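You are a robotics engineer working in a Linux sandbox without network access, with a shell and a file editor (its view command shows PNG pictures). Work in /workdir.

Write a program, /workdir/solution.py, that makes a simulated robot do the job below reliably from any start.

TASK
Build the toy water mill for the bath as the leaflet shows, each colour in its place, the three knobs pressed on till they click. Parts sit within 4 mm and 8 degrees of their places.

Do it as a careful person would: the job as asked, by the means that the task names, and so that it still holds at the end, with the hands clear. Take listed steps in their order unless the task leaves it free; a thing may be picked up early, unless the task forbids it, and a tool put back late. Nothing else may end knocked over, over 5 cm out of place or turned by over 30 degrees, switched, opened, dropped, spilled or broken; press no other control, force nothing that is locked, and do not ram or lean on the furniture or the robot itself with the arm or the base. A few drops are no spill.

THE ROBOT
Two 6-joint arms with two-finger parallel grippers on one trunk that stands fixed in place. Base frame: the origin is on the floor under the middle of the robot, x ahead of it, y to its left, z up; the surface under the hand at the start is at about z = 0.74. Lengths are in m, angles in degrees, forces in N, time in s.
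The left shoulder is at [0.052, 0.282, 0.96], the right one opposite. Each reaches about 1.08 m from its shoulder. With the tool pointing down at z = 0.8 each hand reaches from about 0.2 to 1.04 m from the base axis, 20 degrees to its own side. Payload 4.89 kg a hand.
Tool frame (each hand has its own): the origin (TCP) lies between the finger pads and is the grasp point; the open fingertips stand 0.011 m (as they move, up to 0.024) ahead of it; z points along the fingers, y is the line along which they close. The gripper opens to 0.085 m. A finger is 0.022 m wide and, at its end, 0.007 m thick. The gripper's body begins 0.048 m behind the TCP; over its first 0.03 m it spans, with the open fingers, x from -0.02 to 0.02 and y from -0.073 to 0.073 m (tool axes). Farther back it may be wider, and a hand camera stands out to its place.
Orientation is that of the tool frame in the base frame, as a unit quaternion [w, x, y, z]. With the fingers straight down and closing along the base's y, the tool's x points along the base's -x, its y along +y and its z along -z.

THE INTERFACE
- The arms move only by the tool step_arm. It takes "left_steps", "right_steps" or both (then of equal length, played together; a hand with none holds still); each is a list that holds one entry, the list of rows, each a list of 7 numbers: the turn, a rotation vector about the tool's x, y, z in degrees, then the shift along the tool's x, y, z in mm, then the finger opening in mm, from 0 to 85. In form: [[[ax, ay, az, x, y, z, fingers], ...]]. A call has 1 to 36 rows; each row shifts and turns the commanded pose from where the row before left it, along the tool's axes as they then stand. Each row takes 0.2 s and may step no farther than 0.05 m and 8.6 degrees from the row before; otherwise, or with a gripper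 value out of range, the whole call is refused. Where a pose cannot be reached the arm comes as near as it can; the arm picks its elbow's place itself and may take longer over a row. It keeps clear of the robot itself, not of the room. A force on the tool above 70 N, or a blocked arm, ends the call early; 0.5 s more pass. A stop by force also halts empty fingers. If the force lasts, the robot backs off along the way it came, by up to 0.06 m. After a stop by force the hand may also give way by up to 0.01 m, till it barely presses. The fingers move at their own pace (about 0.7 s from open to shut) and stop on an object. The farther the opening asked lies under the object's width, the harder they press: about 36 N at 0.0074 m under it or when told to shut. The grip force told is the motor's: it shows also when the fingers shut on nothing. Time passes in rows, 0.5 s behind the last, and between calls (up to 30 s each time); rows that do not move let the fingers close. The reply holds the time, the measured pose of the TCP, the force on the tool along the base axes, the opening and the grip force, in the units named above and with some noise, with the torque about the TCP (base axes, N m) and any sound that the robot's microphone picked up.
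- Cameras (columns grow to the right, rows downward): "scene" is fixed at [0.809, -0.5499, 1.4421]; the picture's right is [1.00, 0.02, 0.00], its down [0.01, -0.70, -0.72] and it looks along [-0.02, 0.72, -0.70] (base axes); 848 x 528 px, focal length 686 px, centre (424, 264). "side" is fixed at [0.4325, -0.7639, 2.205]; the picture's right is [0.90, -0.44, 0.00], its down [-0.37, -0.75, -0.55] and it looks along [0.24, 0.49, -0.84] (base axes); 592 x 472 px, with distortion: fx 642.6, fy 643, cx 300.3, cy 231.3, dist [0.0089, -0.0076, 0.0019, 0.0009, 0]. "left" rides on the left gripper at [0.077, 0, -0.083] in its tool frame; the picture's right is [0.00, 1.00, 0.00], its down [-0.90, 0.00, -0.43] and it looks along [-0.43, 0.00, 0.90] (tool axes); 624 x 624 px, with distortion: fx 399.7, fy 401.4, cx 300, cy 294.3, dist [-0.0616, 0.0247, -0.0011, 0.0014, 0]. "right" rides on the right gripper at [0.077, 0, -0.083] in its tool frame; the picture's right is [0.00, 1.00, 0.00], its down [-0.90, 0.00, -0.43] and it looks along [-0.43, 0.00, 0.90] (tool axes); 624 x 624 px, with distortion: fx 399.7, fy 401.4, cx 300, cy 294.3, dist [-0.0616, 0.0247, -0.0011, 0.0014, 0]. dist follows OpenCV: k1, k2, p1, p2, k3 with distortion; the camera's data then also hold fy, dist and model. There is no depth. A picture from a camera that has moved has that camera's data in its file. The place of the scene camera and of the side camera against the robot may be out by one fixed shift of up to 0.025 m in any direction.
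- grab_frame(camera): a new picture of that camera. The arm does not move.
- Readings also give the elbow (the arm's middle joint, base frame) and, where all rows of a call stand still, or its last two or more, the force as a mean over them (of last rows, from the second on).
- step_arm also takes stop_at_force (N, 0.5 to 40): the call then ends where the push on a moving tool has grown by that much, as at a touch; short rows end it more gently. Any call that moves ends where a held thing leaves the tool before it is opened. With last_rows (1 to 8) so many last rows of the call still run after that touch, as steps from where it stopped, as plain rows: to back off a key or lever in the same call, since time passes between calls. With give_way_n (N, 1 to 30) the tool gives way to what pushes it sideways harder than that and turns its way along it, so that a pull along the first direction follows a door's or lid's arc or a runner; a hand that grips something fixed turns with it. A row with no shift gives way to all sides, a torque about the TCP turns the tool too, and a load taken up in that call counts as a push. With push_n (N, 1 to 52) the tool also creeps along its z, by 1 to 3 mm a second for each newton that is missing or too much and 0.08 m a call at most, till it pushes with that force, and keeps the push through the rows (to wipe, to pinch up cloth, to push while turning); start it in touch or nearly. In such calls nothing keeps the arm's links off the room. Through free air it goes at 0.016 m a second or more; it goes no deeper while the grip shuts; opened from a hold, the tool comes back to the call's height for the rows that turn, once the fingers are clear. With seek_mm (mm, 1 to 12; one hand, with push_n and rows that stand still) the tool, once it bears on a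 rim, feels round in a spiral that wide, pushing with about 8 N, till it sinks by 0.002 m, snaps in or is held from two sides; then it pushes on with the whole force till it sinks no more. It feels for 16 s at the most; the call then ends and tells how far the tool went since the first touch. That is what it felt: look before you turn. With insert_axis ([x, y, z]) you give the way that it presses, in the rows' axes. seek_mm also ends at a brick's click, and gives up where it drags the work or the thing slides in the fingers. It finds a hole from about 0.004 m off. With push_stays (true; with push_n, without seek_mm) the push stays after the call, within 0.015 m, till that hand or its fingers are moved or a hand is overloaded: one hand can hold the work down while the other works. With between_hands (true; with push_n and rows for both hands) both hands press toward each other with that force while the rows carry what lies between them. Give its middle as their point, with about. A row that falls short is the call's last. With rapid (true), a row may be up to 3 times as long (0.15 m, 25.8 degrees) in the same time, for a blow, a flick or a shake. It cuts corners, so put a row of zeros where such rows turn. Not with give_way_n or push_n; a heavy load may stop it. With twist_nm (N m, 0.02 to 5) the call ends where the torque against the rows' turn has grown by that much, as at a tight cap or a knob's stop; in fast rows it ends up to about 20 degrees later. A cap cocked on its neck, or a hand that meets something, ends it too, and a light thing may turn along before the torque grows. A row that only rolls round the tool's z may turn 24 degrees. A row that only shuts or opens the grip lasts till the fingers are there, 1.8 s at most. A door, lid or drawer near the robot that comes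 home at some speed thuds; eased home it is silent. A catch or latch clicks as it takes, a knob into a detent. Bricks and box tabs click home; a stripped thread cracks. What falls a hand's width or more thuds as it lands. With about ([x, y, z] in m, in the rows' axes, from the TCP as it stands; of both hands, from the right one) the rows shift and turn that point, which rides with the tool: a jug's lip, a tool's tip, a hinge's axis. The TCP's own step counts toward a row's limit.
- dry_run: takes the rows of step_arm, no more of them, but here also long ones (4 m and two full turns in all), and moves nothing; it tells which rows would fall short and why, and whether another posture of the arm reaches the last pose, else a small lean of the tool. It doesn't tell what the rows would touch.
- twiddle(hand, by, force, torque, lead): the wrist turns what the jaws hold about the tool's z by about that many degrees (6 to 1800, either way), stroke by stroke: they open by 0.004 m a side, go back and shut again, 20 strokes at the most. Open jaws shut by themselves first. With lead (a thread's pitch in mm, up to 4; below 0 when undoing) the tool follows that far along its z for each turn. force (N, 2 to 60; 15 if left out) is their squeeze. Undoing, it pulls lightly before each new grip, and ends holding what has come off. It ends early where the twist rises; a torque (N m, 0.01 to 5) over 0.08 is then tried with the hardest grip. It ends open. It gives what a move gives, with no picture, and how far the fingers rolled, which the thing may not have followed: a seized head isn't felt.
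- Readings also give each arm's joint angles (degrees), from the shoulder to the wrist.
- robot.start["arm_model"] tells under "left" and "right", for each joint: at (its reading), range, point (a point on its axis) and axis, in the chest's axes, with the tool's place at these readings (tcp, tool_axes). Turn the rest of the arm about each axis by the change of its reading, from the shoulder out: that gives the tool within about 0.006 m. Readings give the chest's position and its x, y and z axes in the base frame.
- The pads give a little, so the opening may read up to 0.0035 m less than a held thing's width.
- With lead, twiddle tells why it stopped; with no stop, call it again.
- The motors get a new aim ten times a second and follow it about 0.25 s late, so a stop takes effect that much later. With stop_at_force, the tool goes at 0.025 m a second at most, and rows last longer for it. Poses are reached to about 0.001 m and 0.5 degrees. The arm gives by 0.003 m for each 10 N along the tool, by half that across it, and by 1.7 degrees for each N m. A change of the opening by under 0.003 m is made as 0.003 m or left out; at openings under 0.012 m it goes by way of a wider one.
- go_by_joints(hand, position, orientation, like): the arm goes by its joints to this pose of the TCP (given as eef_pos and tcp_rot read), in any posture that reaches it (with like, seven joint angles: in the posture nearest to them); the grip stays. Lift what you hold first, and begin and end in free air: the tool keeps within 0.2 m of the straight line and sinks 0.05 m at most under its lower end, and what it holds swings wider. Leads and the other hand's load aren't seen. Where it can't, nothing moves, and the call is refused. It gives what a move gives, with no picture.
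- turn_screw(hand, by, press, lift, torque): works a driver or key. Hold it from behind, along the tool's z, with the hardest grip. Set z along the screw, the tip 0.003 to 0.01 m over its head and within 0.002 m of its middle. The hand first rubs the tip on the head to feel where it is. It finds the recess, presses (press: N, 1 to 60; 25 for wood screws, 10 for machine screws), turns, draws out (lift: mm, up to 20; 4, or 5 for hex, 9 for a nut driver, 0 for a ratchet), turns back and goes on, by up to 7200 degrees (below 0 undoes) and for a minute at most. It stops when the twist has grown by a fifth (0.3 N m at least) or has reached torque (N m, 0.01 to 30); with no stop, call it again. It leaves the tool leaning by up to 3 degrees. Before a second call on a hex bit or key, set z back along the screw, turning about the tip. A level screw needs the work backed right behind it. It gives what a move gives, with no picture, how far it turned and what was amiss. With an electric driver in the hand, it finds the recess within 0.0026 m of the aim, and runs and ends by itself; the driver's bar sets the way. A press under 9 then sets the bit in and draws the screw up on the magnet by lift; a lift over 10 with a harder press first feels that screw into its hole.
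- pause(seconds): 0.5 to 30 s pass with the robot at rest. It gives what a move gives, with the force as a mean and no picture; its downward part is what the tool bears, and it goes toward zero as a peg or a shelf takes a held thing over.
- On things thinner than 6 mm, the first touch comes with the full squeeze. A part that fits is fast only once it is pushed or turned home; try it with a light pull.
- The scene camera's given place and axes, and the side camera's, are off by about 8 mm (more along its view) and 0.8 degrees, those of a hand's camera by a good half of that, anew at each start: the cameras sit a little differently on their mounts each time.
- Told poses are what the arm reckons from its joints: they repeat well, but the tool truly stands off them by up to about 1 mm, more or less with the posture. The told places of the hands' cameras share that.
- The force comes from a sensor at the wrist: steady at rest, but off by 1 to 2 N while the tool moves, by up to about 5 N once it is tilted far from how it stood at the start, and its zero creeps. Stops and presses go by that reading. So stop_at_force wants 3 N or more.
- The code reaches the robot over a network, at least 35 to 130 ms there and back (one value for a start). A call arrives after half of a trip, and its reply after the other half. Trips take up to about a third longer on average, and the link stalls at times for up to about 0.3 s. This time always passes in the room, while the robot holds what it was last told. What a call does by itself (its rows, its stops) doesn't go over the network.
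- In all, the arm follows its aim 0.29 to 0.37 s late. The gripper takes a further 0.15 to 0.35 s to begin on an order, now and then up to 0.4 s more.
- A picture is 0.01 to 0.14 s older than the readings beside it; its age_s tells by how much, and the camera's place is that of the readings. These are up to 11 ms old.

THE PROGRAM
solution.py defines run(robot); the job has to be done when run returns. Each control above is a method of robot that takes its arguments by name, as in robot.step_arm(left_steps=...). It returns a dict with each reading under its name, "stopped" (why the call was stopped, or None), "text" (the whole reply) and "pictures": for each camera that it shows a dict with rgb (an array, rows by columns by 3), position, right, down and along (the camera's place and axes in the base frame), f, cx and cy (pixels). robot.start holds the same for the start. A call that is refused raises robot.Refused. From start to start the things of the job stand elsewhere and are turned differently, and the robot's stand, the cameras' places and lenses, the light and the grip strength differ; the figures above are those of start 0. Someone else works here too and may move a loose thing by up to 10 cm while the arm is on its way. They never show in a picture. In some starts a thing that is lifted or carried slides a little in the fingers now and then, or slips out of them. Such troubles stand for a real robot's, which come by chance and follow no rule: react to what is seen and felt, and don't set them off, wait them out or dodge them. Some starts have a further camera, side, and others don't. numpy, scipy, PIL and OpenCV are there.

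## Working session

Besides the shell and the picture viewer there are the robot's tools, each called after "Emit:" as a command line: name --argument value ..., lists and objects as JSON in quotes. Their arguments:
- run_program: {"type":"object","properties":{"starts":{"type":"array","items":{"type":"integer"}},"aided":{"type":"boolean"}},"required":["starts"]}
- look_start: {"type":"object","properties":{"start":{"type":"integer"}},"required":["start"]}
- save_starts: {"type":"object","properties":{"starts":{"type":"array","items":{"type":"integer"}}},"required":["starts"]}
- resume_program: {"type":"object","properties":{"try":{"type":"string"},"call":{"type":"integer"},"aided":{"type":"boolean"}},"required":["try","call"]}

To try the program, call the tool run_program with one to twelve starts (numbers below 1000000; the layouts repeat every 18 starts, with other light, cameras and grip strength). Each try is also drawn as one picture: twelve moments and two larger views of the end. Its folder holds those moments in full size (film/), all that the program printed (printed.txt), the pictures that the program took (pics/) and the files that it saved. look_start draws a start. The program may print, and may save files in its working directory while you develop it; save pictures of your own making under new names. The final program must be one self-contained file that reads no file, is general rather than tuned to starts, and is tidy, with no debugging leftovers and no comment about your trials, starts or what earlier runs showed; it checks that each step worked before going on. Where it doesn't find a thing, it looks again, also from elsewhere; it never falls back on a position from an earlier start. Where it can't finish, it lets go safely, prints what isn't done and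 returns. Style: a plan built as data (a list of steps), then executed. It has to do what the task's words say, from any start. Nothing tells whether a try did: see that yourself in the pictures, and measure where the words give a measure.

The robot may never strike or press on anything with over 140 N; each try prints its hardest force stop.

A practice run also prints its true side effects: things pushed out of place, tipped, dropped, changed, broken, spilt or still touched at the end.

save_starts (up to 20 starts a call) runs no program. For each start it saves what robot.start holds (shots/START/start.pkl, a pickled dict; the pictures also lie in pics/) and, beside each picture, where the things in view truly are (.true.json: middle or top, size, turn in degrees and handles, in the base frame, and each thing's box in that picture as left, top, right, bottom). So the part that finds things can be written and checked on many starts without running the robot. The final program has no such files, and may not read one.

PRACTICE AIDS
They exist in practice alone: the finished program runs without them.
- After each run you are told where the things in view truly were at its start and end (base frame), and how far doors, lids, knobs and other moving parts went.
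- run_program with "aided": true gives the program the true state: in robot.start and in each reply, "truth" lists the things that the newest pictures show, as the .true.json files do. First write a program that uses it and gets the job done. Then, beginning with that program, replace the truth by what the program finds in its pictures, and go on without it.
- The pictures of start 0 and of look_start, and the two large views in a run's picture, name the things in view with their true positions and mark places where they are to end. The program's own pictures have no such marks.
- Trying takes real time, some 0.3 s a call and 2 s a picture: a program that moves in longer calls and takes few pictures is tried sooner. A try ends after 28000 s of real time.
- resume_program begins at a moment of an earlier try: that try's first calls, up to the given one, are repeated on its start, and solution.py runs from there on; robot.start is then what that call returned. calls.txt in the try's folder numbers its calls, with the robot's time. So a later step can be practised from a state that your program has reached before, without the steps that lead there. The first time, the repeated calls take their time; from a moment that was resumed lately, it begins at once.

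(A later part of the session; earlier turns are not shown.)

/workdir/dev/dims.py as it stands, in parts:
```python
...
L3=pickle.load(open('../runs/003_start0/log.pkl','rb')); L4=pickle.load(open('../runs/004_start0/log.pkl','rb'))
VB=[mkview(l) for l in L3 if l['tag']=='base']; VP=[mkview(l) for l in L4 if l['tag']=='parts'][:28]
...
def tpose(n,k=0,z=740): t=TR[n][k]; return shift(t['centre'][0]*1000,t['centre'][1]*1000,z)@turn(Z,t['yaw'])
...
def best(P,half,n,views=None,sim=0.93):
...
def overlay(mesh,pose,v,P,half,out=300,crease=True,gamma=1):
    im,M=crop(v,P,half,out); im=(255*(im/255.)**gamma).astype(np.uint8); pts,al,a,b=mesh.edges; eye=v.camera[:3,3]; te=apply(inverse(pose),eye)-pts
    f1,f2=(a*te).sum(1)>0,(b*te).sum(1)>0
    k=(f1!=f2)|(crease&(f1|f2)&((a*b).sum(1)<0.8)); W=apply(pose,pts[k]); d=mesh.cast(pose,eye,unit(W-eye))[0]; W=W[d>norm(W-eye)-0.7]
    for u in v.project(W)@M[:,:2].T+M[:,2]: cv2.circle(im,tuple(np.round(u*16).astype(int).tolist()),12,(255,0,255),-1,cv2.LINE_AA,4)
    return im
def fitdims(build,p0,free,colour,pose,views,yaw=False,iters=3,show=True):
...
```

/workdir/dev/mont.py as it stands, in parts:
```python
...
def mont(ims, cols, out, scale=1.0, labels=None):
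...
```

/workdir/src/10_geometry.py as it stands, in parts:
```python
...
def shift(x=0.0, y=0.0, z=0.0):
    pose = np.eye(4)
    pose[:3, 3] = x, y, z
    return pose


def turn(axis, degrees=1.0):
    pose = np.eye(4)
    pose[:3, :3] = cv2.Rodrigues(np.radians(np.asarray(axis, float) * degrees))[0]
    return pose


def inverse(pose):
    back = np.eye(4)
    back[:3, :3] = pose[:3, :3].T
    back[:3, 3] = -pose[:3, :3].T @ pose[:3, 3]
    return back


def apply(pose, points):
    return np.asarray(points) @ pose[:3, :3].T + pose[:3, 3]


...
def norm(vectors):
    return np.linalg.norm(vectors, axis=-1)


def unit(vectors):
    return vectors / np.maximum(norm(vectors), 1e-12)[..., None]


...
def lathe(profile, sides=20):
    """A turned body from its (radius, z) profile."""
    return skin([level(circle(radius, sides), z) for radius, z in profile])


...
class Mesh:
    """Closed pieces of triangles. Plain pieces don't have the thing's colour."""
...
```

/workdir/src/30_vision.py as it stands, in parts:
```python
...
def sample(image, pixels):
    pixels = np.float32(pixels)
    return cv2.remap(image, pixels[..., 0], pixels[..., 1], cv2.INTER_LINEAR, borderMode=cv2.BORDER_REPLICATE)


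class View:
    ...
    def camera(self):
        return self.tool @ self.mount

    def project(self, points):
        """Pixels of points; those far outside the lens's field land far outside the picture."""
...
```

```bash
cd /workdir; for f in lib dims d1 d2 explib kin; do echo "#### $f"; cat dev/$f.py; done
```

```text
#### lib
import glob, os
_D=os.path.dirname(os.path.abspath(__file__))
for _f in sorted(glob.glob(_D+'/../src/*.py')): exec(compile(open(_f).read(),_f,'exec'),globals())
np.set_printoptions(precision=2,suppress=True,linewidth=200)
#### dims
from lib import *
import pickle,json,sys
from types import SimpleNamespace as NS
from mont import mont
MOUNT=shift(-2.945,3.18,2.8)@NOMINAL_MOUNT@turn([-0.041,-0.018,0.218])
def mkview(l,mount=MOUNT):
    c=l['pic']; T=np.eye(4); T[:3,:3]=Rotation.from_matrix(np.array([c['right'],c['down'],c['along']]).T).as_matrix()@NOMINAL_MOUNT[:3,:3].T
    T[:3,3]=np.array(l['last'][l['cam']+'_eef_pos'])*1000
    v=View(c,T,mount,l['last'][l['cam']+'_grip_width']*1000); v.tag=l['tag']; v.gain=np.float32([1,1,1.02]); return v
L3=pickle.load(open('../runs/003_start0/log.pkl','rb')); L4=pickle.load(open('../runs/004_start0/log.pkl','rb'))
VB=[mkview(l) for l in L3 if l['tag']=='base']; VP=[mkview(l) for l in L4 if l['tag']=='parts'][:28]
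TR={}
for t in json.load(open('../shots/0/pics/000_scene.true.json'))['things']: TR.setdefault(t['name'],[]).append(t)
def tpose(n,k=0,z=740): t=TR[n][k]; return shift(t['centre'][0]*1000,t['centre'][1]*1000,z)@turn(Z,t['yaw'])
def crop(v,P,half,out=300):
    u=v.project(np.array(P)); d=apply(inverse(v.camera),P)[2]; k=out/(2*half/d*400)
    M=np.array([[k,0,out/2-k*u[0]],[0,k,out/2-k*u[1]]])
    return cv2.warpAffine(v.rgb[:,:,::-1],M,(out,out),flags=cv2.INTER_CUBIC),M
def best(P,half,n,views=None,sim=0.93):
    out=[]
    for v in views or VB+VP:
        u=v.project(np.array(P)); d=apply(inverse(v.camera),P)[2]; r=half/d*400*0.7
        if d>0 and r<u[0]<624-r and r<u[1]<(360-r if abs(u[0]-290)+r>150 else 590-r):
            out.append((d,unit(v.camera[:3,3]-P),v))
    out.sort(key=lambda a:a[0]); res=[]
    for d,w,v in out:
        if all(w@w2<sim for _,w2,_ in res): res.append((d,w,v))
    return [v for _,_,v in res[:n]]
def overlay(mesh,pose,v,P,half,out=300,crease=True,gamma=1):
    im,M=crop(v,P,half,out); im=(255*(im/255.)**gamma).astype(np.uint8); pts,al,a,b=mesh.edges; eye=v.camera[:3,3]; te=apply(inverse(pose),eye)-pts
    f1,f2=(a*te).sum(1)>0,(b*te).sum(1)>0
    k=(f1!=f2)|(crease&(f1|f2)&((a*b).sum(1)<0.8)); W=apply(pose,pts[k]); d=mesh.cast(pose,eye,unit(W-eye))[0]; W=W[d>norm(W-eye)-0.7]
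    for u in v.project(W)@M[:,:2].T+M[:,2]: cv2.circle(im,tuple(np.round(u*16).astype(int).tolist()),12,(255,0,255),-1,cv2.LINE_AA,4)
    return im
def fitdims(build,p0,free,colour,pose,views,yaw=False,iters=3,show=True):
    "coordinate-free fit: normal displacement of outline points under a parameter change, from vertex correspondences"
    p=dict(p0)
    for it,reach in enumerate((8,4,3,2.5,2.5)[:iters+2]):
        mesh=build(**p); part=NS(mesh=mesh,colour=colour)
        Fc=mesh.faces; cen=Fc.mean(1)
        alt=[build(**{**p,k:p[k]+0.02}).faces for k in free]
        rows=[]
        for v in views:
            pts,out=outline(part,pose,v,[])
            if len(pts)<5: continue
            W=apply(pose,pts); px=v.project(W)
            rate=np.stack([v.project(W+0.05*a)-px for a in (X,Y,Z)],-1)/0.05
            n=unit(np.einsum('nij,nj->ni',rate,out@pose[:3,:3].T)); pull=np.einsum('ni,nij->nj',n,rate)
            g,c=v.find_edges(px,n,colour,reach)
            A=Fc.reshape(-1,3); B=np.roll(Fc,-1,1).reshape(-1,3); E=B-A
            t=np.clip(((pts[:,None]-A)*E).sum(-1)/(E*E).sum(-1),0,1); e=norm(A+t[...,None]*E-pts[:,None]).argmin(1); t=t[np.arange(len(e)),e][:,None]
            J=[((((F.reshape(-1,3)-A)[e]*(1-t)+(np.roll(F,-1,1).reshape(-1,3)-B)[e]*t)/0.02@pose[:3,:3].T)*pull).sum(1) for F in alt]
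            rows.append(np.c_[pull[:,:2],np.radians(np.cross(W-pose[:3,3],pull))[:,2]*yaw,np.array(J).reshape(len(free),-1).T if free else np.zeros((len(g),0)),g,c])
        R=np.vstack(rows); J,g,c=R[:,:-2],R[:,-2],R[:,-1]; x=np.zeros(J.shape[1])
        for s in np.geomspace(reach,max(0.7,reach/5),8):
            w=c/(1+((g-J@x)/s)**2)**2; H=J.T*w@J+np.eye(len(x))*2; x=np.linalg.solve(H,J.T*w@g)
        pose=moved(pose,np.r_[x[:2],0,0,0,x[2]])
        for k,d in zip(free,x[3:]): p[k]+=d
    r=(g-J@x)[c>0.2]; sd=np.sqrt(np.diag(np.linalg.inv(H)))[3:]
    print(colour,'xy',pose[:2,3],'yaw %.2f'%heading(pose[:,0]),'n',len(g),'found %.2f med %.2f'%((np.abs(r)<1.2).sum()/len(g),np.median(np.abs(r))),' '.join('%s=%.2f(%.2f)'%(k,p[k],s) for k,s in zip(free,sd)))
    return p,pose,build(**p)
#### d1
from dims import *
def pillar(r,h,rp,H,c): return Mesh([lathe([(0,0),(r,0),(r,h),(rp,h),(rp,H-c),(rp-c,H),(0,H)])])
def buoy(r,h,r2,h2,r3,h3,r4,h4,r5,H): return Mesh([lathe([(0,0),(r,0),(r,h),(r2,h2),(0,h2)]),lathe([(0,h3),(r3,h3),(r4,h4),(r5,H),(0,H)])],[lathe([(0,h2+.01),(r2,h2+.01),(r3,h3-.01),(0,h3-.01)])])
def knob(r,h,r2,h2,r3,H): return Mesh([lathe([(0,0),(r,0),(r,h),(r2,h2),(r3,H),(0,H)])])
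def funnel(rs,hs,r1,h1,R,H,w): return Mesh([lathe([(0,0),(rs,0),(rs,hs),(r1,hs),(R,h1),(R,H),(R-w,H),(R-w,H-6),(3,hs+3),(0,hs+3)],32)])
def sieve(R,t,r,H,c): return Mesh([lathe([(0,0),(R,0),(R,t),(r,t),(r,H-c),(r-c,H),(0,H)],32)])
def spinner(r,ri,H,R,t,z0,z1): return Mesh([lathe([(ri,0),(r,0),(r,H),(ri,H),(ri,0)])]+[apply(turn(Z,a),box((r-1,-t,z0),(R,t,z1))) for a in (0,90,180,270)])
def wheel(R,t,w,rd,w0,w1): return Mesh([apply(turn(Y,a),box((3,-w,-t),(R,w,t))) for a in range(0,360,60)]+[apply(turn(X,a),lathe([(0,w0),(rd,w0),(rd,w1),(0,w1)],24)) for a in (90,-90)],[apply(turn(X,90),lathe([(0,-29),(3,-29),(3,29),(0,29)],10))])
jobs=[(pillar,dict(r=11,h=76,rp=6,H=98,c=1.5),'r h rp H','orange',tpose('orange mill pillar',0),60,0),
(pillar,dict(r=11,h=76,rp=6,H=108,c=1.5),'r h rp H','purple',tpose('purple mill pillar',0),60,0),
(pillar,dict(r=11,h=72,rp=6,H=93,c=1.5),'r h rp H','green',tpose('green mill pillar',1),60,0),
(buoy,dict(r=14,h=18,r2=9.5,h2=26,r3=6.5,h3=36,r4=6,h4=43,r5=2,H=47),'r h r2 r3 r4 h4','red',tpose('toy buoy'),32,0),
(knob,dict(r=11,h=16,r2=8,h2=20,r3=3,H=22),'r h h2 H','red',shift(755.5,266.5,740),20,0),
(knob,dict(r=11,h=16,r2=8,h2=20,r3=3,H=22),'r h h2 H','white',shift(755.5,128.4,740),20,0),
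(funnel,dict(rs=11,hs=8,r1=14,h1=34,R=28,H=44,w=2),'r1 h1 R H','blue',tpose('large mill funnel'),40,0),
(funnel,dict(rs=11,hs=8,r1=13,h1=26,R=20,H=36,w=2),'r1 h1 R H','green',tpose('small mill funnel'),32,0),
(sieve,dict(R=25,t=3,r=7,H=26,c=1.5),'R t r H','white',tpose('mill sieve'),32,0),
(spinner,dict(r=12,ri=6.8,H=14,R=26,t=1,z0=2,z1=12),'r ri H R t z0 z1','teal',tpose('mill spinner'),32,1),
(wheel,dict(R=29,t=1,w=16,rd=21,w0=15,w1=17),'R t w rd w1','yellow',tpose('yellow paddle wheel',0,765.6),42,1)]
ims=[]
for b,p,free,col,pose,half,yaw in jobs:
    P=pose[:3,3]+b(**p).middle
    vs=best(P,half*0.7,14,sim=0.985)
    p,pose,m=fitdims(b,p,free.split(),col,pose,vs,yaw)
    vs=best(P,half*0.7,12); vs.sort(key=lambda v:unit(v.camera[:3,3]-P)[2])
    ims+=[overlay(m,pose,v,P,half,280) for v in (vs[0],vs[len(vs)//2],vs[-1])]
mont(ims,6,'../view/a.png')
#### d2
from dims import *
def rr(a,b,r,n=7): return np.vstack([circle(r,n,(sx*(a-r),sy*(b-r)),f,90) for sx,sy,f in ((1,1,0),(-1,1,90),(-1,-1,180),(1,-1,270))])
def fork(x,z,fb,ft,fh,y0,y1,sw=3.5,sd=11,lw=6.5,ld=4):
    o=[(-fb,0),(fb,0),(ft,fh),(lw,fh),(sw,fh-ld),(sw,fh-sd),(-sw,fh-sd),(-sw,fh-ld),(-lw,fh),(-ft,fh)]
    return [apply(shift(x,0,z)@turn(X,90),prism(o,a,b)) for a,b in ((y0,y1),(-y1,-y0))]
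def base(a,b,r,z0,z1,c,fb,ft,H,y0,y1,fx,px,ph,bx,by):
    ring=[level(rr(a,b,r)*0,z0),level(rr(a,b,r),z0),level(rr(a,b,r),z1-c),level(rr(a-c,b-c,r-c),z1),level(rr(a,b,r)*0,z1)]
    pegs=[apply(shift(x,y,z1),lathe([(0,0),(6,0),(6,ph-1.5),(4.5,ph),(0,ph)],14)) for x,y in ((-px,0),(0,0),(px,0),(bx,by))]
    return Mesh([skin(ring)]+pegs+fork(-fx,z1,fb,ft,H-z1,y0,y1)+fork(fx,z1,fb,ft,H-z1,y0,y1))
def longb(a,b,t,px,r1,r2,r3,hx,fx,fb,ft,H,y0,y1):
    holes=[circle(r1,16,(x,0)) for x in (-px,0,px)]+[circle(r2,24,(hx,0)),circle(r3,16,(-fx,0))]
    return Mesh([prism([(-a,-b),(a,-b),(a,b),(-a,b)],0,t,holes)]+fork(-fx,t,fb,ft,H-t,y0,y1))
def shortb(a,b,t,px,r1,r2):
    return Mesh([prism([(-a,-b),(a,-b),(a,b),(-a,b)],0,t,[circle(r1,16,(x,0)) for x in (-px,px)]+[circle(r2,24)])])
if __name__=='__main__':
  p,pose,m=fitdims(base,dict(a=135,b=65,r=35,z0=5,z1=14,c=2,fb=17,ft=10,H=56,y0=18.5,y1=24.5,fx=50,px=100,ph=16,bx=92,by=-42),'a b r z0 z1 H'.split(),'blue',tpose('water mill base'),VB,1)
  ims=[]
  for loc,half in (((100,-20,20),45),((50,0,40),40),((-110,0,10),50)):
    P=apply(pose,loc); vs=best(P,half*0.7,20); vs.sort(key=lambda v:unit(v.camera[:3,3]-P)[2])
    ims+=[overlay(m,pose,vs[int(k*(len(vs)-1))],P,half,420,gamma=0.8) for k in (0,0.3,0.6,1)]
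  p,pose,m=fitdims(longb,dict(a=120,b=25,t=8,px=100,r1=6.8,r2=12.5,r3=7,hx=50,fx=50,fb=17,ft=10,H=50,y0=18.5,y1=24.5),'a b t px r1 r2 hx fx fb ft H y0 y1'.split(),'yellow',tpose('long mill bridge'),VB+VP,1)
  for loc,half in (((75,0,8),45),((-50,0,30),40)):
    P=apply(pose,loc); vs=best(P,half*0.7,20); vs.sort(key=lambda v:unit(v.camera[:3,3]-P)[2])
    ims+=[overlay(m,pose,vs[int(k*(len(vs)-1))],P,half,420) for k in (0.3,1)]
  p,pose,m=fitdims(shortb,dict(a=70,b=25,t=8,px=50,r1=6.8,r2=12.5),'a b t px r1 r2'.split(),'red',tpose('short mill bridge'),VB+VP,1)
  mont(ims,4,'../view/a.png')
#### explib
import numpy as np, pickle, os
from scipy.spatial.transform import Rotation as Rot
def Rq(q): return Rot.from_quat([q[1],q[2],q[3],q[0]]).as_matrix()
def qR(R):
    q=Rot.from_matrix(R).as_quat(); return [float(q[3]),float(q[0]),float(q[1]),float(q[2])]
DOWN=np.diag([-1.,1,-1])
def ori(az,tilt,roll=0):
    "tool z leans by tilt toward azimuth az; roll about the tool z"
    return Rot.from_euler('z',az,degrees=True).as_matrix()@Rot.from_euler('y',-tilt,degrees=True).as_matrix()@DOWN@Rot.from_euler('z',roll,degrees=True).as_matrix()
CAM=np.array([0.077,0,-0.083]); AL=np.array([-0.4315,0,0.9021])
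class X:
    def __init__(s,robot):
        s.r=robot; s.last=robot.start; s.g={'left':85,'right':85}; s.log=[]
    def pose(s,h): return np.array(s.last[h+'_eef_pos']),Rq(s.last[h+'_tcp_rot'])
    def rows(s,h,p,R,step=0.04,ang=7.5,g=None):
        p0,R0=s.pose(h); p=np.array(p,float)
        w=Rot.from_matrix(R0.T@R).as_rotvec()
        n=int(max(1,np.ceil(np.linalg.norm(p-p0)/step),np.ceil(np.degrees(np.linalg.norm(w))/ang)))
        out=[];Rc=R0
        for i in range(n):
            d=Rc.T@(p-p0)/n
            out.append([*map(float,np.degrees(w/n)),*map(float,d*1000),float(s.g[h] if g is None else g)])
            Rc=Rc@Rot.from_rotvec(w/n).as_matrix()
        return out
    def move(s,h,p,R,step=0.04,g=None,quiet=False,**kw):
        if g is not None: s.g[h]=g
        rows=s.rows(h,p,R,step)
        for i in range(0,len(rows),36):
            s.last=s.r.step_arm(**{h+'_steps':[rows[i:i+36]]},**kw)
        p1,R1=s.pose(h)
        if not quiet: print('move',h,np.round(p,4),'err',np.round((p1-p)*1000,1),np.round(np.degrees(Rot.from_matrix(R.T@R1).magnitude()),2),s.last['stopped'],s.last[h+'_joint angles'],'F',s.last[h+'_wrist_force'],'w',s.last[h+'_grip_width'],'t',s.last['time_s'])
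        return s.last
    def grip(s,h,g):
        s.g[h]=g
        s.last=s.r.step_arm(**{h+'_steps':[[[0,0,0,0,0,0,g]]]})
        print('grip',g,s.last[h+'_grip_width'],s.last[h+'_gripper_force'],s.last['time_s'])
    def joints(s,h,p,R,**kw):
        s.last=s.r.go_by_joints(hand=h,position=list(map(float,p)),orientation=qR(R),**kw)
        print('joints',h,s.last[h+'_eef_pos'],s.last[h+'_joint angles'],s.last['stopped'],s.last['time_s'])
    def view(s,h,target,dist,R):
        c=np.array(target)-R@AL*dist
        return s.move(h,c-R@CAM,R)
    def snap(s,h,tag=''):
        r=s.r.grab_frame(camera=h)
        s.log.append(dict(tag=tag,cam=h,pic=r['pictures'][h],read={k:v for k,v in r.items() if k!='pictures'},last={k:v for k,v in s.last.items() if k!='pictures'}))
        return r
    def save(s,name='log.pkl'):
        pickle.dump(s.log,open(name,'wb'))
#### kin
import numpy as np, pickle
from scipy.spatial.transform import Rotation as Rot
from explib import ori, Rq
def rv(w): return Rot.from_rotvec(w).as_matrix()
class Kin:
    def __init__(s,start,h):
        m=start['arm_model'][h]; s.idx=[0,1,3,4,5,6]
        c=np.array(start['chest position'])
        s.at=np.array(m['at'])[s.idx]; s.rng=np.array(m['range'])[s.idx]
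        s.pt=np.array(m['point'])[s.idx]+c; s.ax=np.array(m['axis'])[s.idx]; s.ax/=np.linalg.norm(s.ax,axis=1)[:,None]
        s.p=np.array(m['tcp'])+c; s.R=np.array(m['tool_axes']).T
    def fk(s,q):
        R=np.eye(3);t=np.zeros(3);P=[];A=[]
        for i in range(6):
            P.append(R@s.pt[i]+t);A.append(R@s.ax[i])
            Q=rv(s.ax[i]*np.radians(q[i]-s.at[i]))
            t=t+R@(s.pt[i]-Q@s.pt[i]);R=R@Q
        return R@s.p+t,R@s.R,np.array(P),np.array(A)
    def ik(s,p,R,q):
        q=np.array(q,float)
        for it in range(100):
            p1,R1,P,A=s.fk(q)
            e=np.r_[p-p1,0.3*Rot.from_matrix(R@R1.T).as_rotvec()]
            if np.linalg.norm(e)<1e-5: return q
            J=np.vstack([np.cross(A,p1-P).T,0.3*A.T])
            d=np.degrees(np.linalg.solve(J.T@J+1e-5*np.eye(6),J.T@e))
            q+=d*min(1,15/np.abs(d).max())
            q[2]=max(q[2],2)
        return None
if __name__=='__main__':
    st=pickle.load(open('../shots/0/start.pkl','rb'))
    K={h:Kin(st,h) for h in ('left','right')}
    np.set_printoptions(precision=1,suppress=True,linewidth=200)
    def el(h,p,az,tilt):
        q=K[h].ik(np.array(p),ori(az,tilt),[15,45,60,110,90,15]); return '  -' if q is None else '%3d'%q[2]
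    print(K['left'].fk([19.7,70.3,27.4,131.3,101.5,16.1])[0]*1000)
    for h in K:
      for name,p in dict(purple=[0.935,0.045,0.83],mid=[0.92,0.15,0.84],short=[0.92,0.2,0.92],knob=[0.92,0.15,0.94],pinkplace=[0.92,0.2,0.88],green=[0.996,0.0,0.81],pink=[0.985,-0.15,0.77],orange=[1.026,0.28,0.81]).items():
        print(h,name,' | '.join('az%d: '%az+' '.join(el(h,p,az,t) for t in (0,15,25,35,45)) for az in ((0,-25,-60,-90) if h=='left' else (0,25,60,90))))
```

View /workdir/start0/pics/000_scene.png

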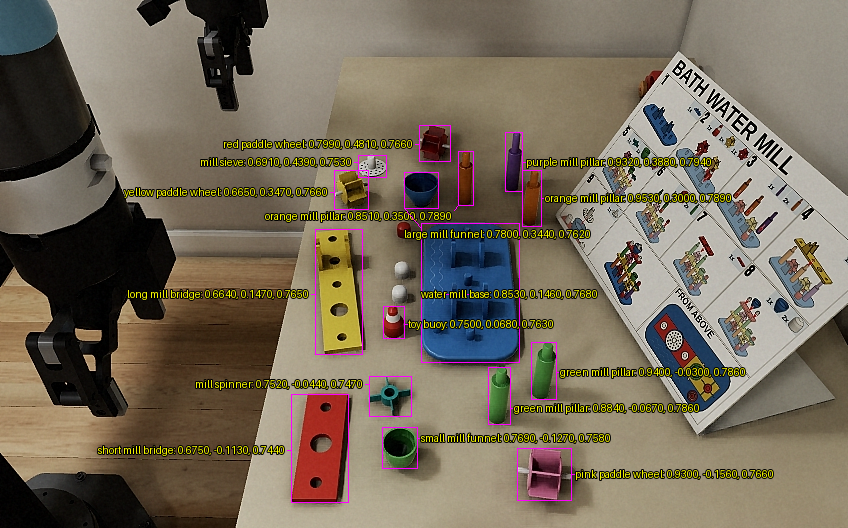

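```bash
cd /workdir; ls view runs/003_start0 runs/004_start0 | head -80; python3 -c "
import json
d=json.load(open('shots/0/pics/000_scene.true.json'))
print(d.keys())
for t in d['things']: print(t)
"
```

```text
runs/003_start0:
calls.txt
film
film.png
log.pkl
pics
printed.txt
solution.py

runs/004_start0:
calls.txt
film
film.png
log.pkl
out.txt
pics
printed.txt
solution.py

view:
a.png
b.png
l0.png
m0.png
m1.png
m2.png
p0.png
dict_keys(['time_s', 'things'])
{'name': 'water mill base', 'centre': [0.853, 0.146, 0.768], 'size': [0.27, 0.13, 0.056], 'yaw': -90.0, 'tilt': 0, 'foot_top_z': [0.74, 0.796], 'box': [421, 223, 519, 362]}
{'name': 'orange mill pillar', 'centre': [0.851, 0.35, 0.789], 'size': [0.022, 0.021, 0.098], 'yaw': -66.0, 'tilt': 0, 'foot_top_z': [0.74, 0.838], 'box': [458, 151, 473, 205]}
{'name': 'green mill pillar', 'centre': [0.94, -0.03, 0.786], 'size': [0.022, 0.021, 0.093], 'yaw': -74.0, 'tilt': 0, 'foot_top_z': [0.74, 0.833], 'box': [531, 342, 556, 399]}
{'name': 'orange mill pillar', 'centre': [0.953, 0.3, 0.789], 'size': [0.022, 0.021, 0.098], 'yaw': -78.0, 'tilt': 0, 'foot_top_z': [0.74, 0.838], 'box': [522, 170, 541, 226]}
{'name': 'green mill pillar', 'centre': [0.884, -0.067, 0.786], 'size': [0.022, 0.021, 0.093], 'yaw': -88.0, 'tilt': 0, 'foot_top_z': [0.74, 0.833], 'box': [488, 367, 510, 424]}
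{'name': 'purple mill pillar', 'centre': [0.932, 0.388, 0.794], 'size': [0.022, 0.021, 0.108], 'yaw': -98.0, 'tilt': 0, 'foot_top_z': [0.74, 0.848], 'box': [505, 132, 522, 191]}
{'name': 'red paddle wheel', 'centre': [0.799, 0.481, 0.766], 'size': [0.058, 0.058, 0.051], 'yaw': -112.0, 'tilt': 0, 'foot_top_z': [0.74, 0.791], 'box': [419, 125, 450, 161]}
{'name': 'yellow paddle wheel', 'centre': [0.665, 0.347, 0.766], 'size': [0.058, 0.058, 0.051], 'yaw': -59.0, 'tilt': 0, 'foot_top_z': [0.74, 0.791], 'box': [334, 170, 368, 209]}
{'name': 'pink paddle wheel', 'centre': [0.93, -0.156, 0.766], 'size': [0.058, 0.058, 0.051], 'yaw': -97.0, 'tilt': 0, 'foot_top_z': [0.74, 0.791], 'box': [517, 448, 571, 500]}
{'name': 'long mill bridge', 'centre': [0.664, 0.147, 0.765], 'size': [0.24, 0.05, 0.05], 'yaw': -79.0, 'tilt': 0, 'foot_top_z': [0.74, 0.79], 'box': [315, 229, 362, 354]}
{'name': 'short mill bridge', 'centre': [0.675, -0.113, 0.744], 'size': [0.14, 0.05, 0.008], 'yaw': -89.0, 'tilt': 0, 'foot_top_z': [0.74, 0.748], 'box': [291, 394, 348, 502]}
{'name': 'mill spinner', 'centre': [0.752, -0.044, 0.747], 'size': [0.052, 0.052, 0.014], 'yaw': -77.0, 'tilt': 0, 'foot_top_z': [0.74, 0.754], 'box': [369, 376, 411, 416]}
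{'name': 'small mill funnel', 'centre': [0.769, -0.127, 0.758], 'size': [0.04, 0.04, 0.036], 'yaw': -69.0, 'tilt': 0, 'foot_top_z': [0.74, 0.776], 'box': [382, 427, 417, 468]}
{'name': 'large mill funnel', 'centre': [0.78, 0.344, 0.762], 'size': [0.056, 0.056, 0.044], 'yaw': -96.0, 'tilt': 0, 'foot_top_z': [0.74, 0.784], 'box': [404, 172, 438, 208]}
{'name': 'mill sieve', 'centre': [0.691, 0.439, 0.753], 'size': [0.05, 0.05, 0.026], 'yaw': -93.0, 'tilt': 0, 'foot_top_z': [0.74, 0.766], 'box': [358, 155, 386, 177]}
{'name': 'toy buoy', 'centre': [0.75, 0.068, 0.763], 'size': [0.028, 0.027, 0.047], 'yaw': -80.0, 'tilt': 0, 'foot_top_z': [0.74, 0.787], 'box': [383, 306, 404, 338]}
```

```bash
cd /workdir; cat dev/mont.py; python3 - <<'E'
import pickle
L=pickle.load(open('runs/003_start0/log.pkl','rb'))
print([(i,l['tag']) for i,l in enumerate(L)])
L=pickle.load(open('runs/004_start0/log.pkl','rb'))
print([(i,l['tag']) for i,l in enumerate(L)][34:])
E
cat runs/004_start0/printed.txt | tail -5; ls runs/002_start0 runs/002_start0/pics; cat dev/fing0.py
```

```text
import sys, cv2, numpy as np
def mont(ims, cols, out, scale=1.0, labels=None):
    ims=[cv2.imread(i) if isinstance(i,str) else i for i in ims]
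    ims=[cv2.resize(i,None,fx=scale,fy=scale,interpolation=cv2.INTER_CUBIC if scale>1 else cv2.INTER_AREA) for i in ims]
    h=max(i.shape[0] for i in ims); w=max(i.shape[1] for i in ims)
    rows=(len(ims)+cols-1)//cols
    M=np.zeros((rows*h,cols*w,3),np.uint8)
    for k,i in enumerate(ims):
        r,c=divmod(k,cols); M[r*h:r*h+i.shape[0],c*w:c*w+i.shape[1]]=i
        if labels: cv2.putText(M,str(labels[k]),(c*w+4,r*h+16),0,0.5,(255,0,255),1,cv2.LINE_AA)
    cv2.imwrite(out,M)
if __name__=='__main__':
    import os
    fs=sys.argv[4:]
    mont(fs,int(sys.argv[1]),sys.argv[3],float(sys.argv[2]),[os.path.basename(f) for f in fs])
[(0, 'fingers'), (1, 'fingers'), (2, 'fingers'), (3, 'fingers'), (4, 'fingers'), (5, 'fingers'), (6, 'fingers'), (7, 'fingers'), (8, 'fingers'), (9, 'fingers'), (10, 'fingers'), (11, 'fingers'), (12, 'fingers'), (13, 'fingers'), (14, 'fingers'), (15, 'fingers'), (16, 'base'), (17, 'base'), (18, 'base'), (19, 'base'), (20, 'base'), (21, 'base'), (22, 'base'), (23, 'base'), (24, 'base'), (25, 'base'), (26, 'base'), (27, 'base'), (28, 'base'), (29, 'base'), (30, 'base'), (31, 'base'), (32, 'base'), (33, 'base'), (34, 'base'), (35, 'base'), (36, 'base'), (37, 'base'), (38, 'base'), (39, 'base'), (40, 'base'), (41, 'base')]
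[(34, 'parts'), (35, 'parts'), (36, 'pre orange mill pillar'), (37, 'held0 orange mill pillar'), (38, 'held orange mill pillar'), (39, 'under orange mill pillar'), (40, 'under2 orange mill pillar'), (41, 'pre toy buoy'), (42, 'held0 toy buoy'), (43, 'held toy buoy'), (44, 'under toy buoy'), (45, 'under2 toy buoy'), (46, 'pre white'), (47, 'held0 white'), (48, 'held white'), (49, 'under white'), (50, 'under2 white'), (51, 'pre red'), (52, 'held0 red'), (53, 'held red'), (54, 'under red'), (55, 'under2 red'), (56, 'pre mill spinner'), (57, 'held0 mill spinner'), (58, 'held mill spinner'), (59, 'under mill spinner'), (60, 'under2 mill spinner'), (61, 'pre large mill funnel'), (62, 'held0 large mill funnel'), (63, 'held large mill funnel'), (64, 'under large mill funnel'), (65, 'under2 large mill funnel'), (66, 'pre mill sieve'), (67, 'held0 mill sieve'), (68, 'held mill sieve'), (69, 'under mill sieve'), (70, 'under2 mill sieve'), (71, 'pre yellow paddle wheel'), (72, 'held0 yellow paddle wheel'), (73, 'held yellow paddle wheel'), (74, 'under yellow paddle wheel'), (75, 'under2 yellow paddle wheel')]
runs/002_start0:
calls.txt
film
film.png
log.pkl
pics
printed.txt
solution.py

runs/002_start0/pics:
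000_left.json
000_left.png
000_right.json
000_right.png
000_scene.json
000_scene.png
000_side.json
000_side.png
002_left.json
002_left.png
004_left.json
004_left.png
007_left.json
007_left.png
009_left.json
009_left.png
011_left.json
011_left.png
014_left.json
014_left.png
016_left.json
016_left.png
020_left.json
020_left.png
022_left.json
022_left.png
024_left.json
024_left.png
import pickle,cv2,numpy as np,sys
from scipy.spatial.transform import Rotation as Rot
from explib import *
from mont import mont
F=[l for l in pickle.load(open('../runs/003_start0/log.pkl','rb')) if l['tag']=='fingers']
c=F[0]['pic']; K=np.array([[c['f'],0,c['cx']],[0,c['fy'],c['cy']],[0,0,1]]); D=c['dist']
C0=Rot.from_euler('zxy',[90,0,-25.51],degrees=True).as_matrix()
C=C0@Rot.from_rotvec(np.radians([-0.041,-0.018,0.218])).as_matrix(); P=np.array([76.9,0,-83.1])+[-2.945,3.18,2.8]
def proj(X): return cv2.projectPoints((np.array(X,float)-P)@C,np.zeros(3),np.zeros(3),K,D)[0][:,0]
out=[]
for l,box in ((F[0],(420,350,620,570)),(F[8],(180,330,380,550))):
    w=l['last']['left_grip_width']*1000
    tip=11+np.sqrt(57.5**2-(37-(85.4-w)/2)**2)-44
    im=(255*(l['pic']['rgb'][:,:,::-1]/255.)**0.6).astype(np.uint8)
    S=4; im=cv2.resize(im[box[1]:box[3],box[0]:box[2]],None,fx=S,fy=S,interpolation=cv2.INTER_CUBIC)
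    for s in (1,-1):
      for x in (11,-11):
        for y in (w/2,w/2+7):
          for z in (tip,tip-37.5):
            u=(proj([[x,s*y,z]])[0]-box[:2]+0.5)*S-0.5
            cv2.circle(im,tuple(np.round(u).astype(int).tolist()),2,(0,0,255),-1)
    out.append(im)
mont(out,2,'../view/a.png')
def back(u,ax,val):
    d=C@np.r_[cv2.undistortPoints(np.array([[u]],float),K,D)[0,0],1]; return P+d*(val-P[ax])/d[ax]
for u in ([173,601],[225,601],[278,616],[333,601],[385,601]): print(back(u,2,-48))
```

View /workdir/view/l0.png

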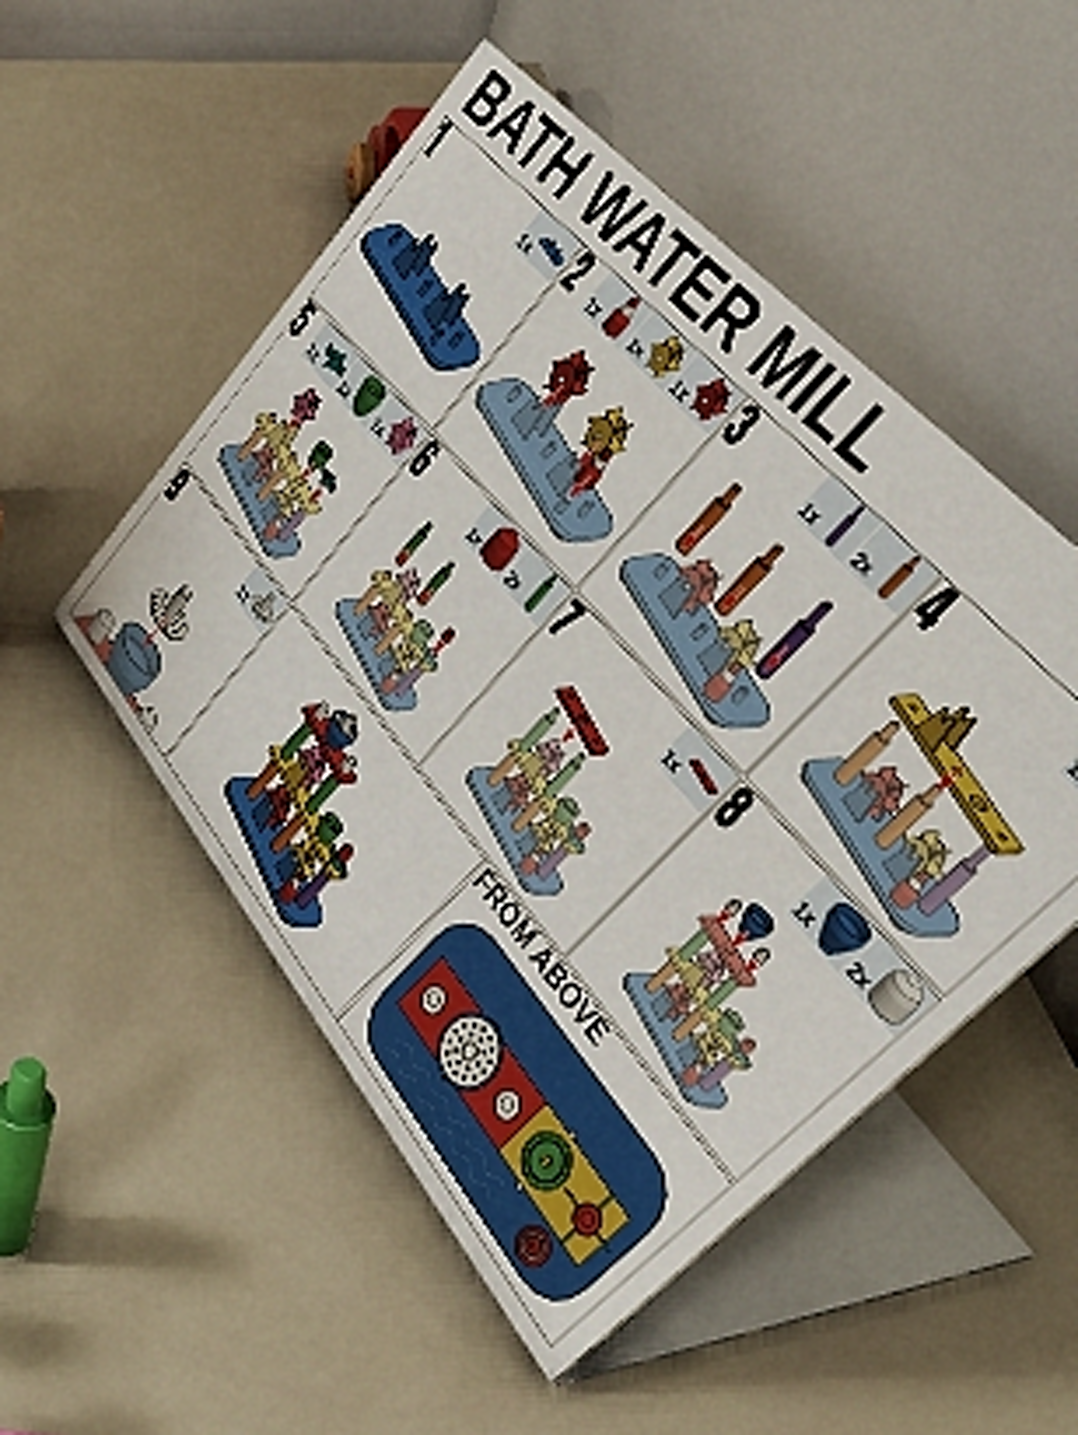

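```bash
cd /workdir/dev; cat > t1.py <<'E'
from d2 import *
F=[l for l in L3 if l['tag']=='fingers']
ims=[(255*(F[i]['pic']['rgb'][300:,:,::-1]/255.)**0.6).astype(np.uint8) for i in (0,4,8,12)]
mont(ims,2,'../view/a.png',1.3)
P0=dict(a=135,b=65,r=35.7,z0=6.8,z1=14,c=2,fb=18,ft=10.5,H=56,y0=18,y1=24,fx=50,px=100,ph=16,bx=90,by=-45)
p,pose,m=fitdims(base,P0,['a'],'blue',tpose('water mill base'),VB,1)
ims=[]
for loc,half in (((90,-45,22),18),((50,-21,45),22)):
    P=apply(pose,loc); vs=best(P,half*0.7,20); vs.sort(key=lambda v:unit(v.camera[:3,3]-P)[2])
    ims+=[overlay(m,pose,vs[int(k*(len(vs)-1))],P,half,380,gamma=0.7) for k in (0,0.3,0.6,1)]
mont(ims,4,'../view/b.png')
E
python3 t1.py
```

```text
blue xy [853.07 145.75] yaw -89.53 n 7986 found 0.96 med 0.35 a=134.58(0.02)
```

View /workdir/view/a.png

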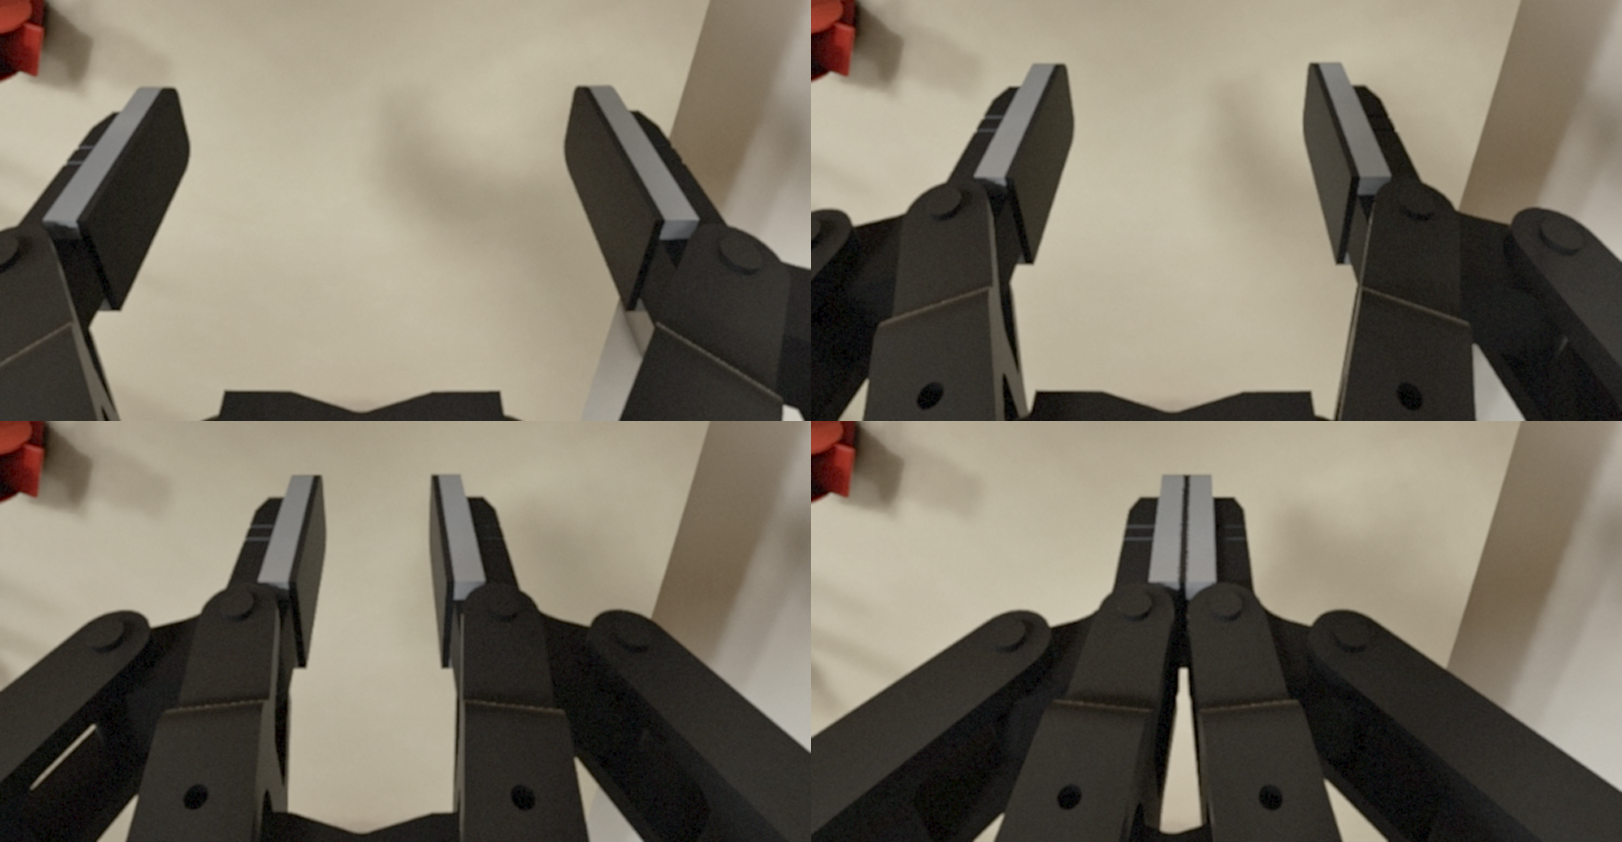

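View /workdir/view/b.png

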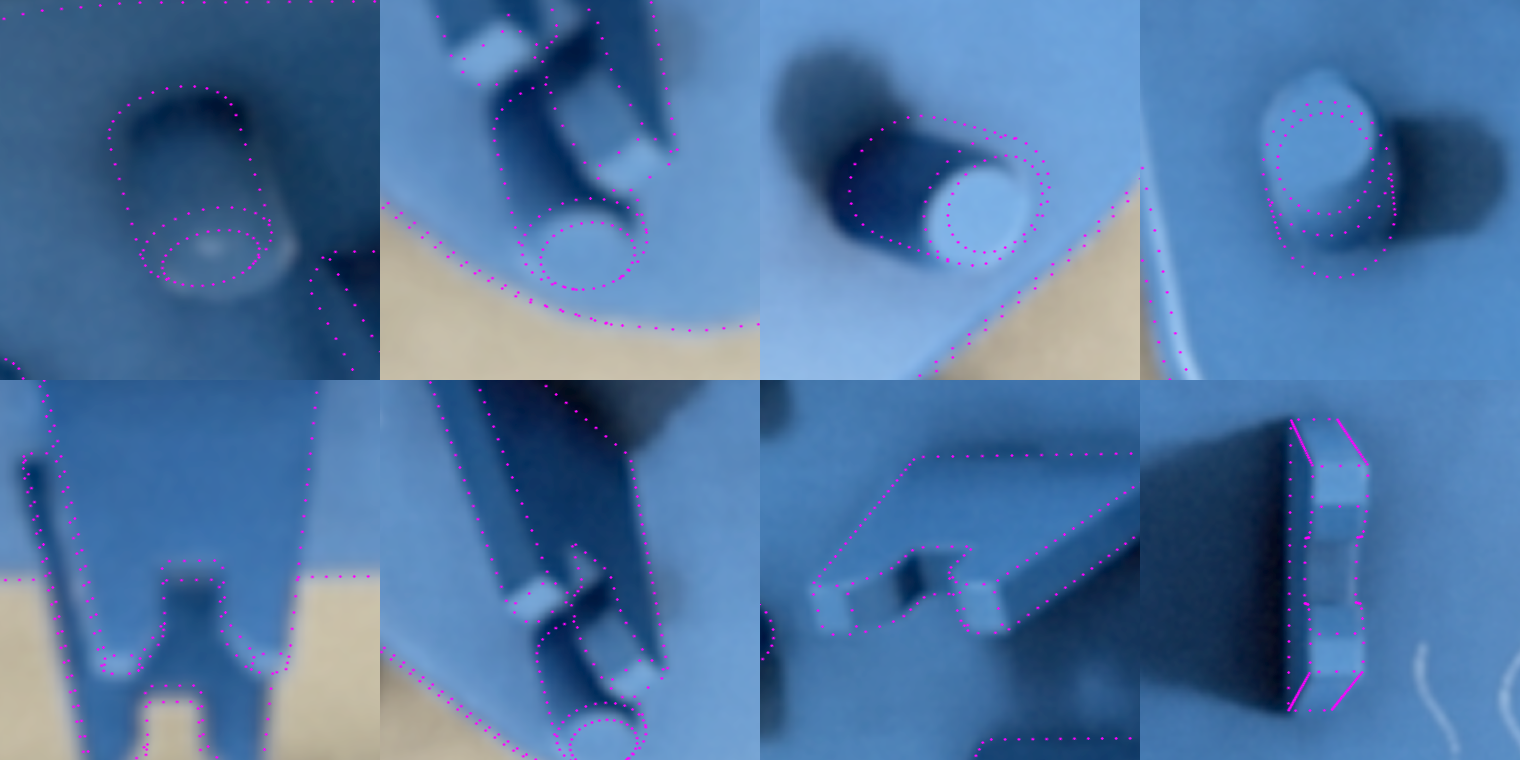

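```bash
cd /workdir/dev; cat > t1.py <<'E'
from d2 import *
from scipy.optimize import minimize
pose=shift(853.07,145.75,740)@turn(Z,-89.53)
def peg(x,y,r,h,c): return Mesh([apply(shift(x,y,14),lathe([(0,0),(r,0),(r,h-c),(r-c,h),(0,h)],14))])
def score(q,vs):
    m=peg(*q); pts,al,a,b=m.edges; tot=0
    for v in vs:
        eye=v.camera[:3,3]; te=apply(inverse(pose),eye)-pts
        f1,f2=(a*te).sum(1)>0,(b*te).sum(1)>0
        k=(f1!=f2)&(pts[:,2]>14.1); W=apply(pose,pts[k]); u=v.project(W); t=unit(v.project(W+al[k]@pose[:3,:3].T*0.1)-u); n=t[:,::-1]*[1,-1]
        g=np.log(sample(v.image,(u+n)[None])+.03)-np.log(sample(v.image,(u-n)[None])+.03)
        tot+=np.sqrt(norm(g[0])).mean()
    return -tot/len(vs)
ims=[]
for x0,y0 in ((90,-44),(100,0),(0,0),(-100,0)):
    P=apply(pose,(x0,y0,22)); vs=best(P,12,20,VB,sim=0.99)
    res=min((minimize(score,[x0+dx,y0+dy,5.9,16,1.2],args=(vs,),method='Nelder-Mead',options=dict(initial_simplex=np.r_[[np.zeros(5)],np.eye(5)*0.8]+[x0+dx,y0+dy,5.9,16,1.2],xatol=0.03,fatol=1e-4)) for dx,dy in ((0,0),(-2,1),(-1,2))),key=lambda r:r.fun)
    print(res.x,res.fun,len(vs))
    if y0:
        vs.sort(key=lambda v:unit(v.camera[:3,3]-P)[2])
        ims+=[overlay(peg(*res.x),pose,vs[int(k*(len(vs)-1))],P,16,300,gamma=0.7) for k in np.linspace(0,1,10)]
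mont(ims,5,'../view/b.png')
E
python3 t1.py
```

```text
[ 88.03 -44.14   5.99  17.44   2.13] -0.5428983569145203 17
[99.95 -0.18  5.9  17.58 -0.  ] -0.5610598921775818 19
[ 0.08 -0.39  5.74 16.65  1.38] -0.5524265766143799 20
[-100.16   -0.03    5.84   16.78    1.36] -0.5594315528869629 19
```

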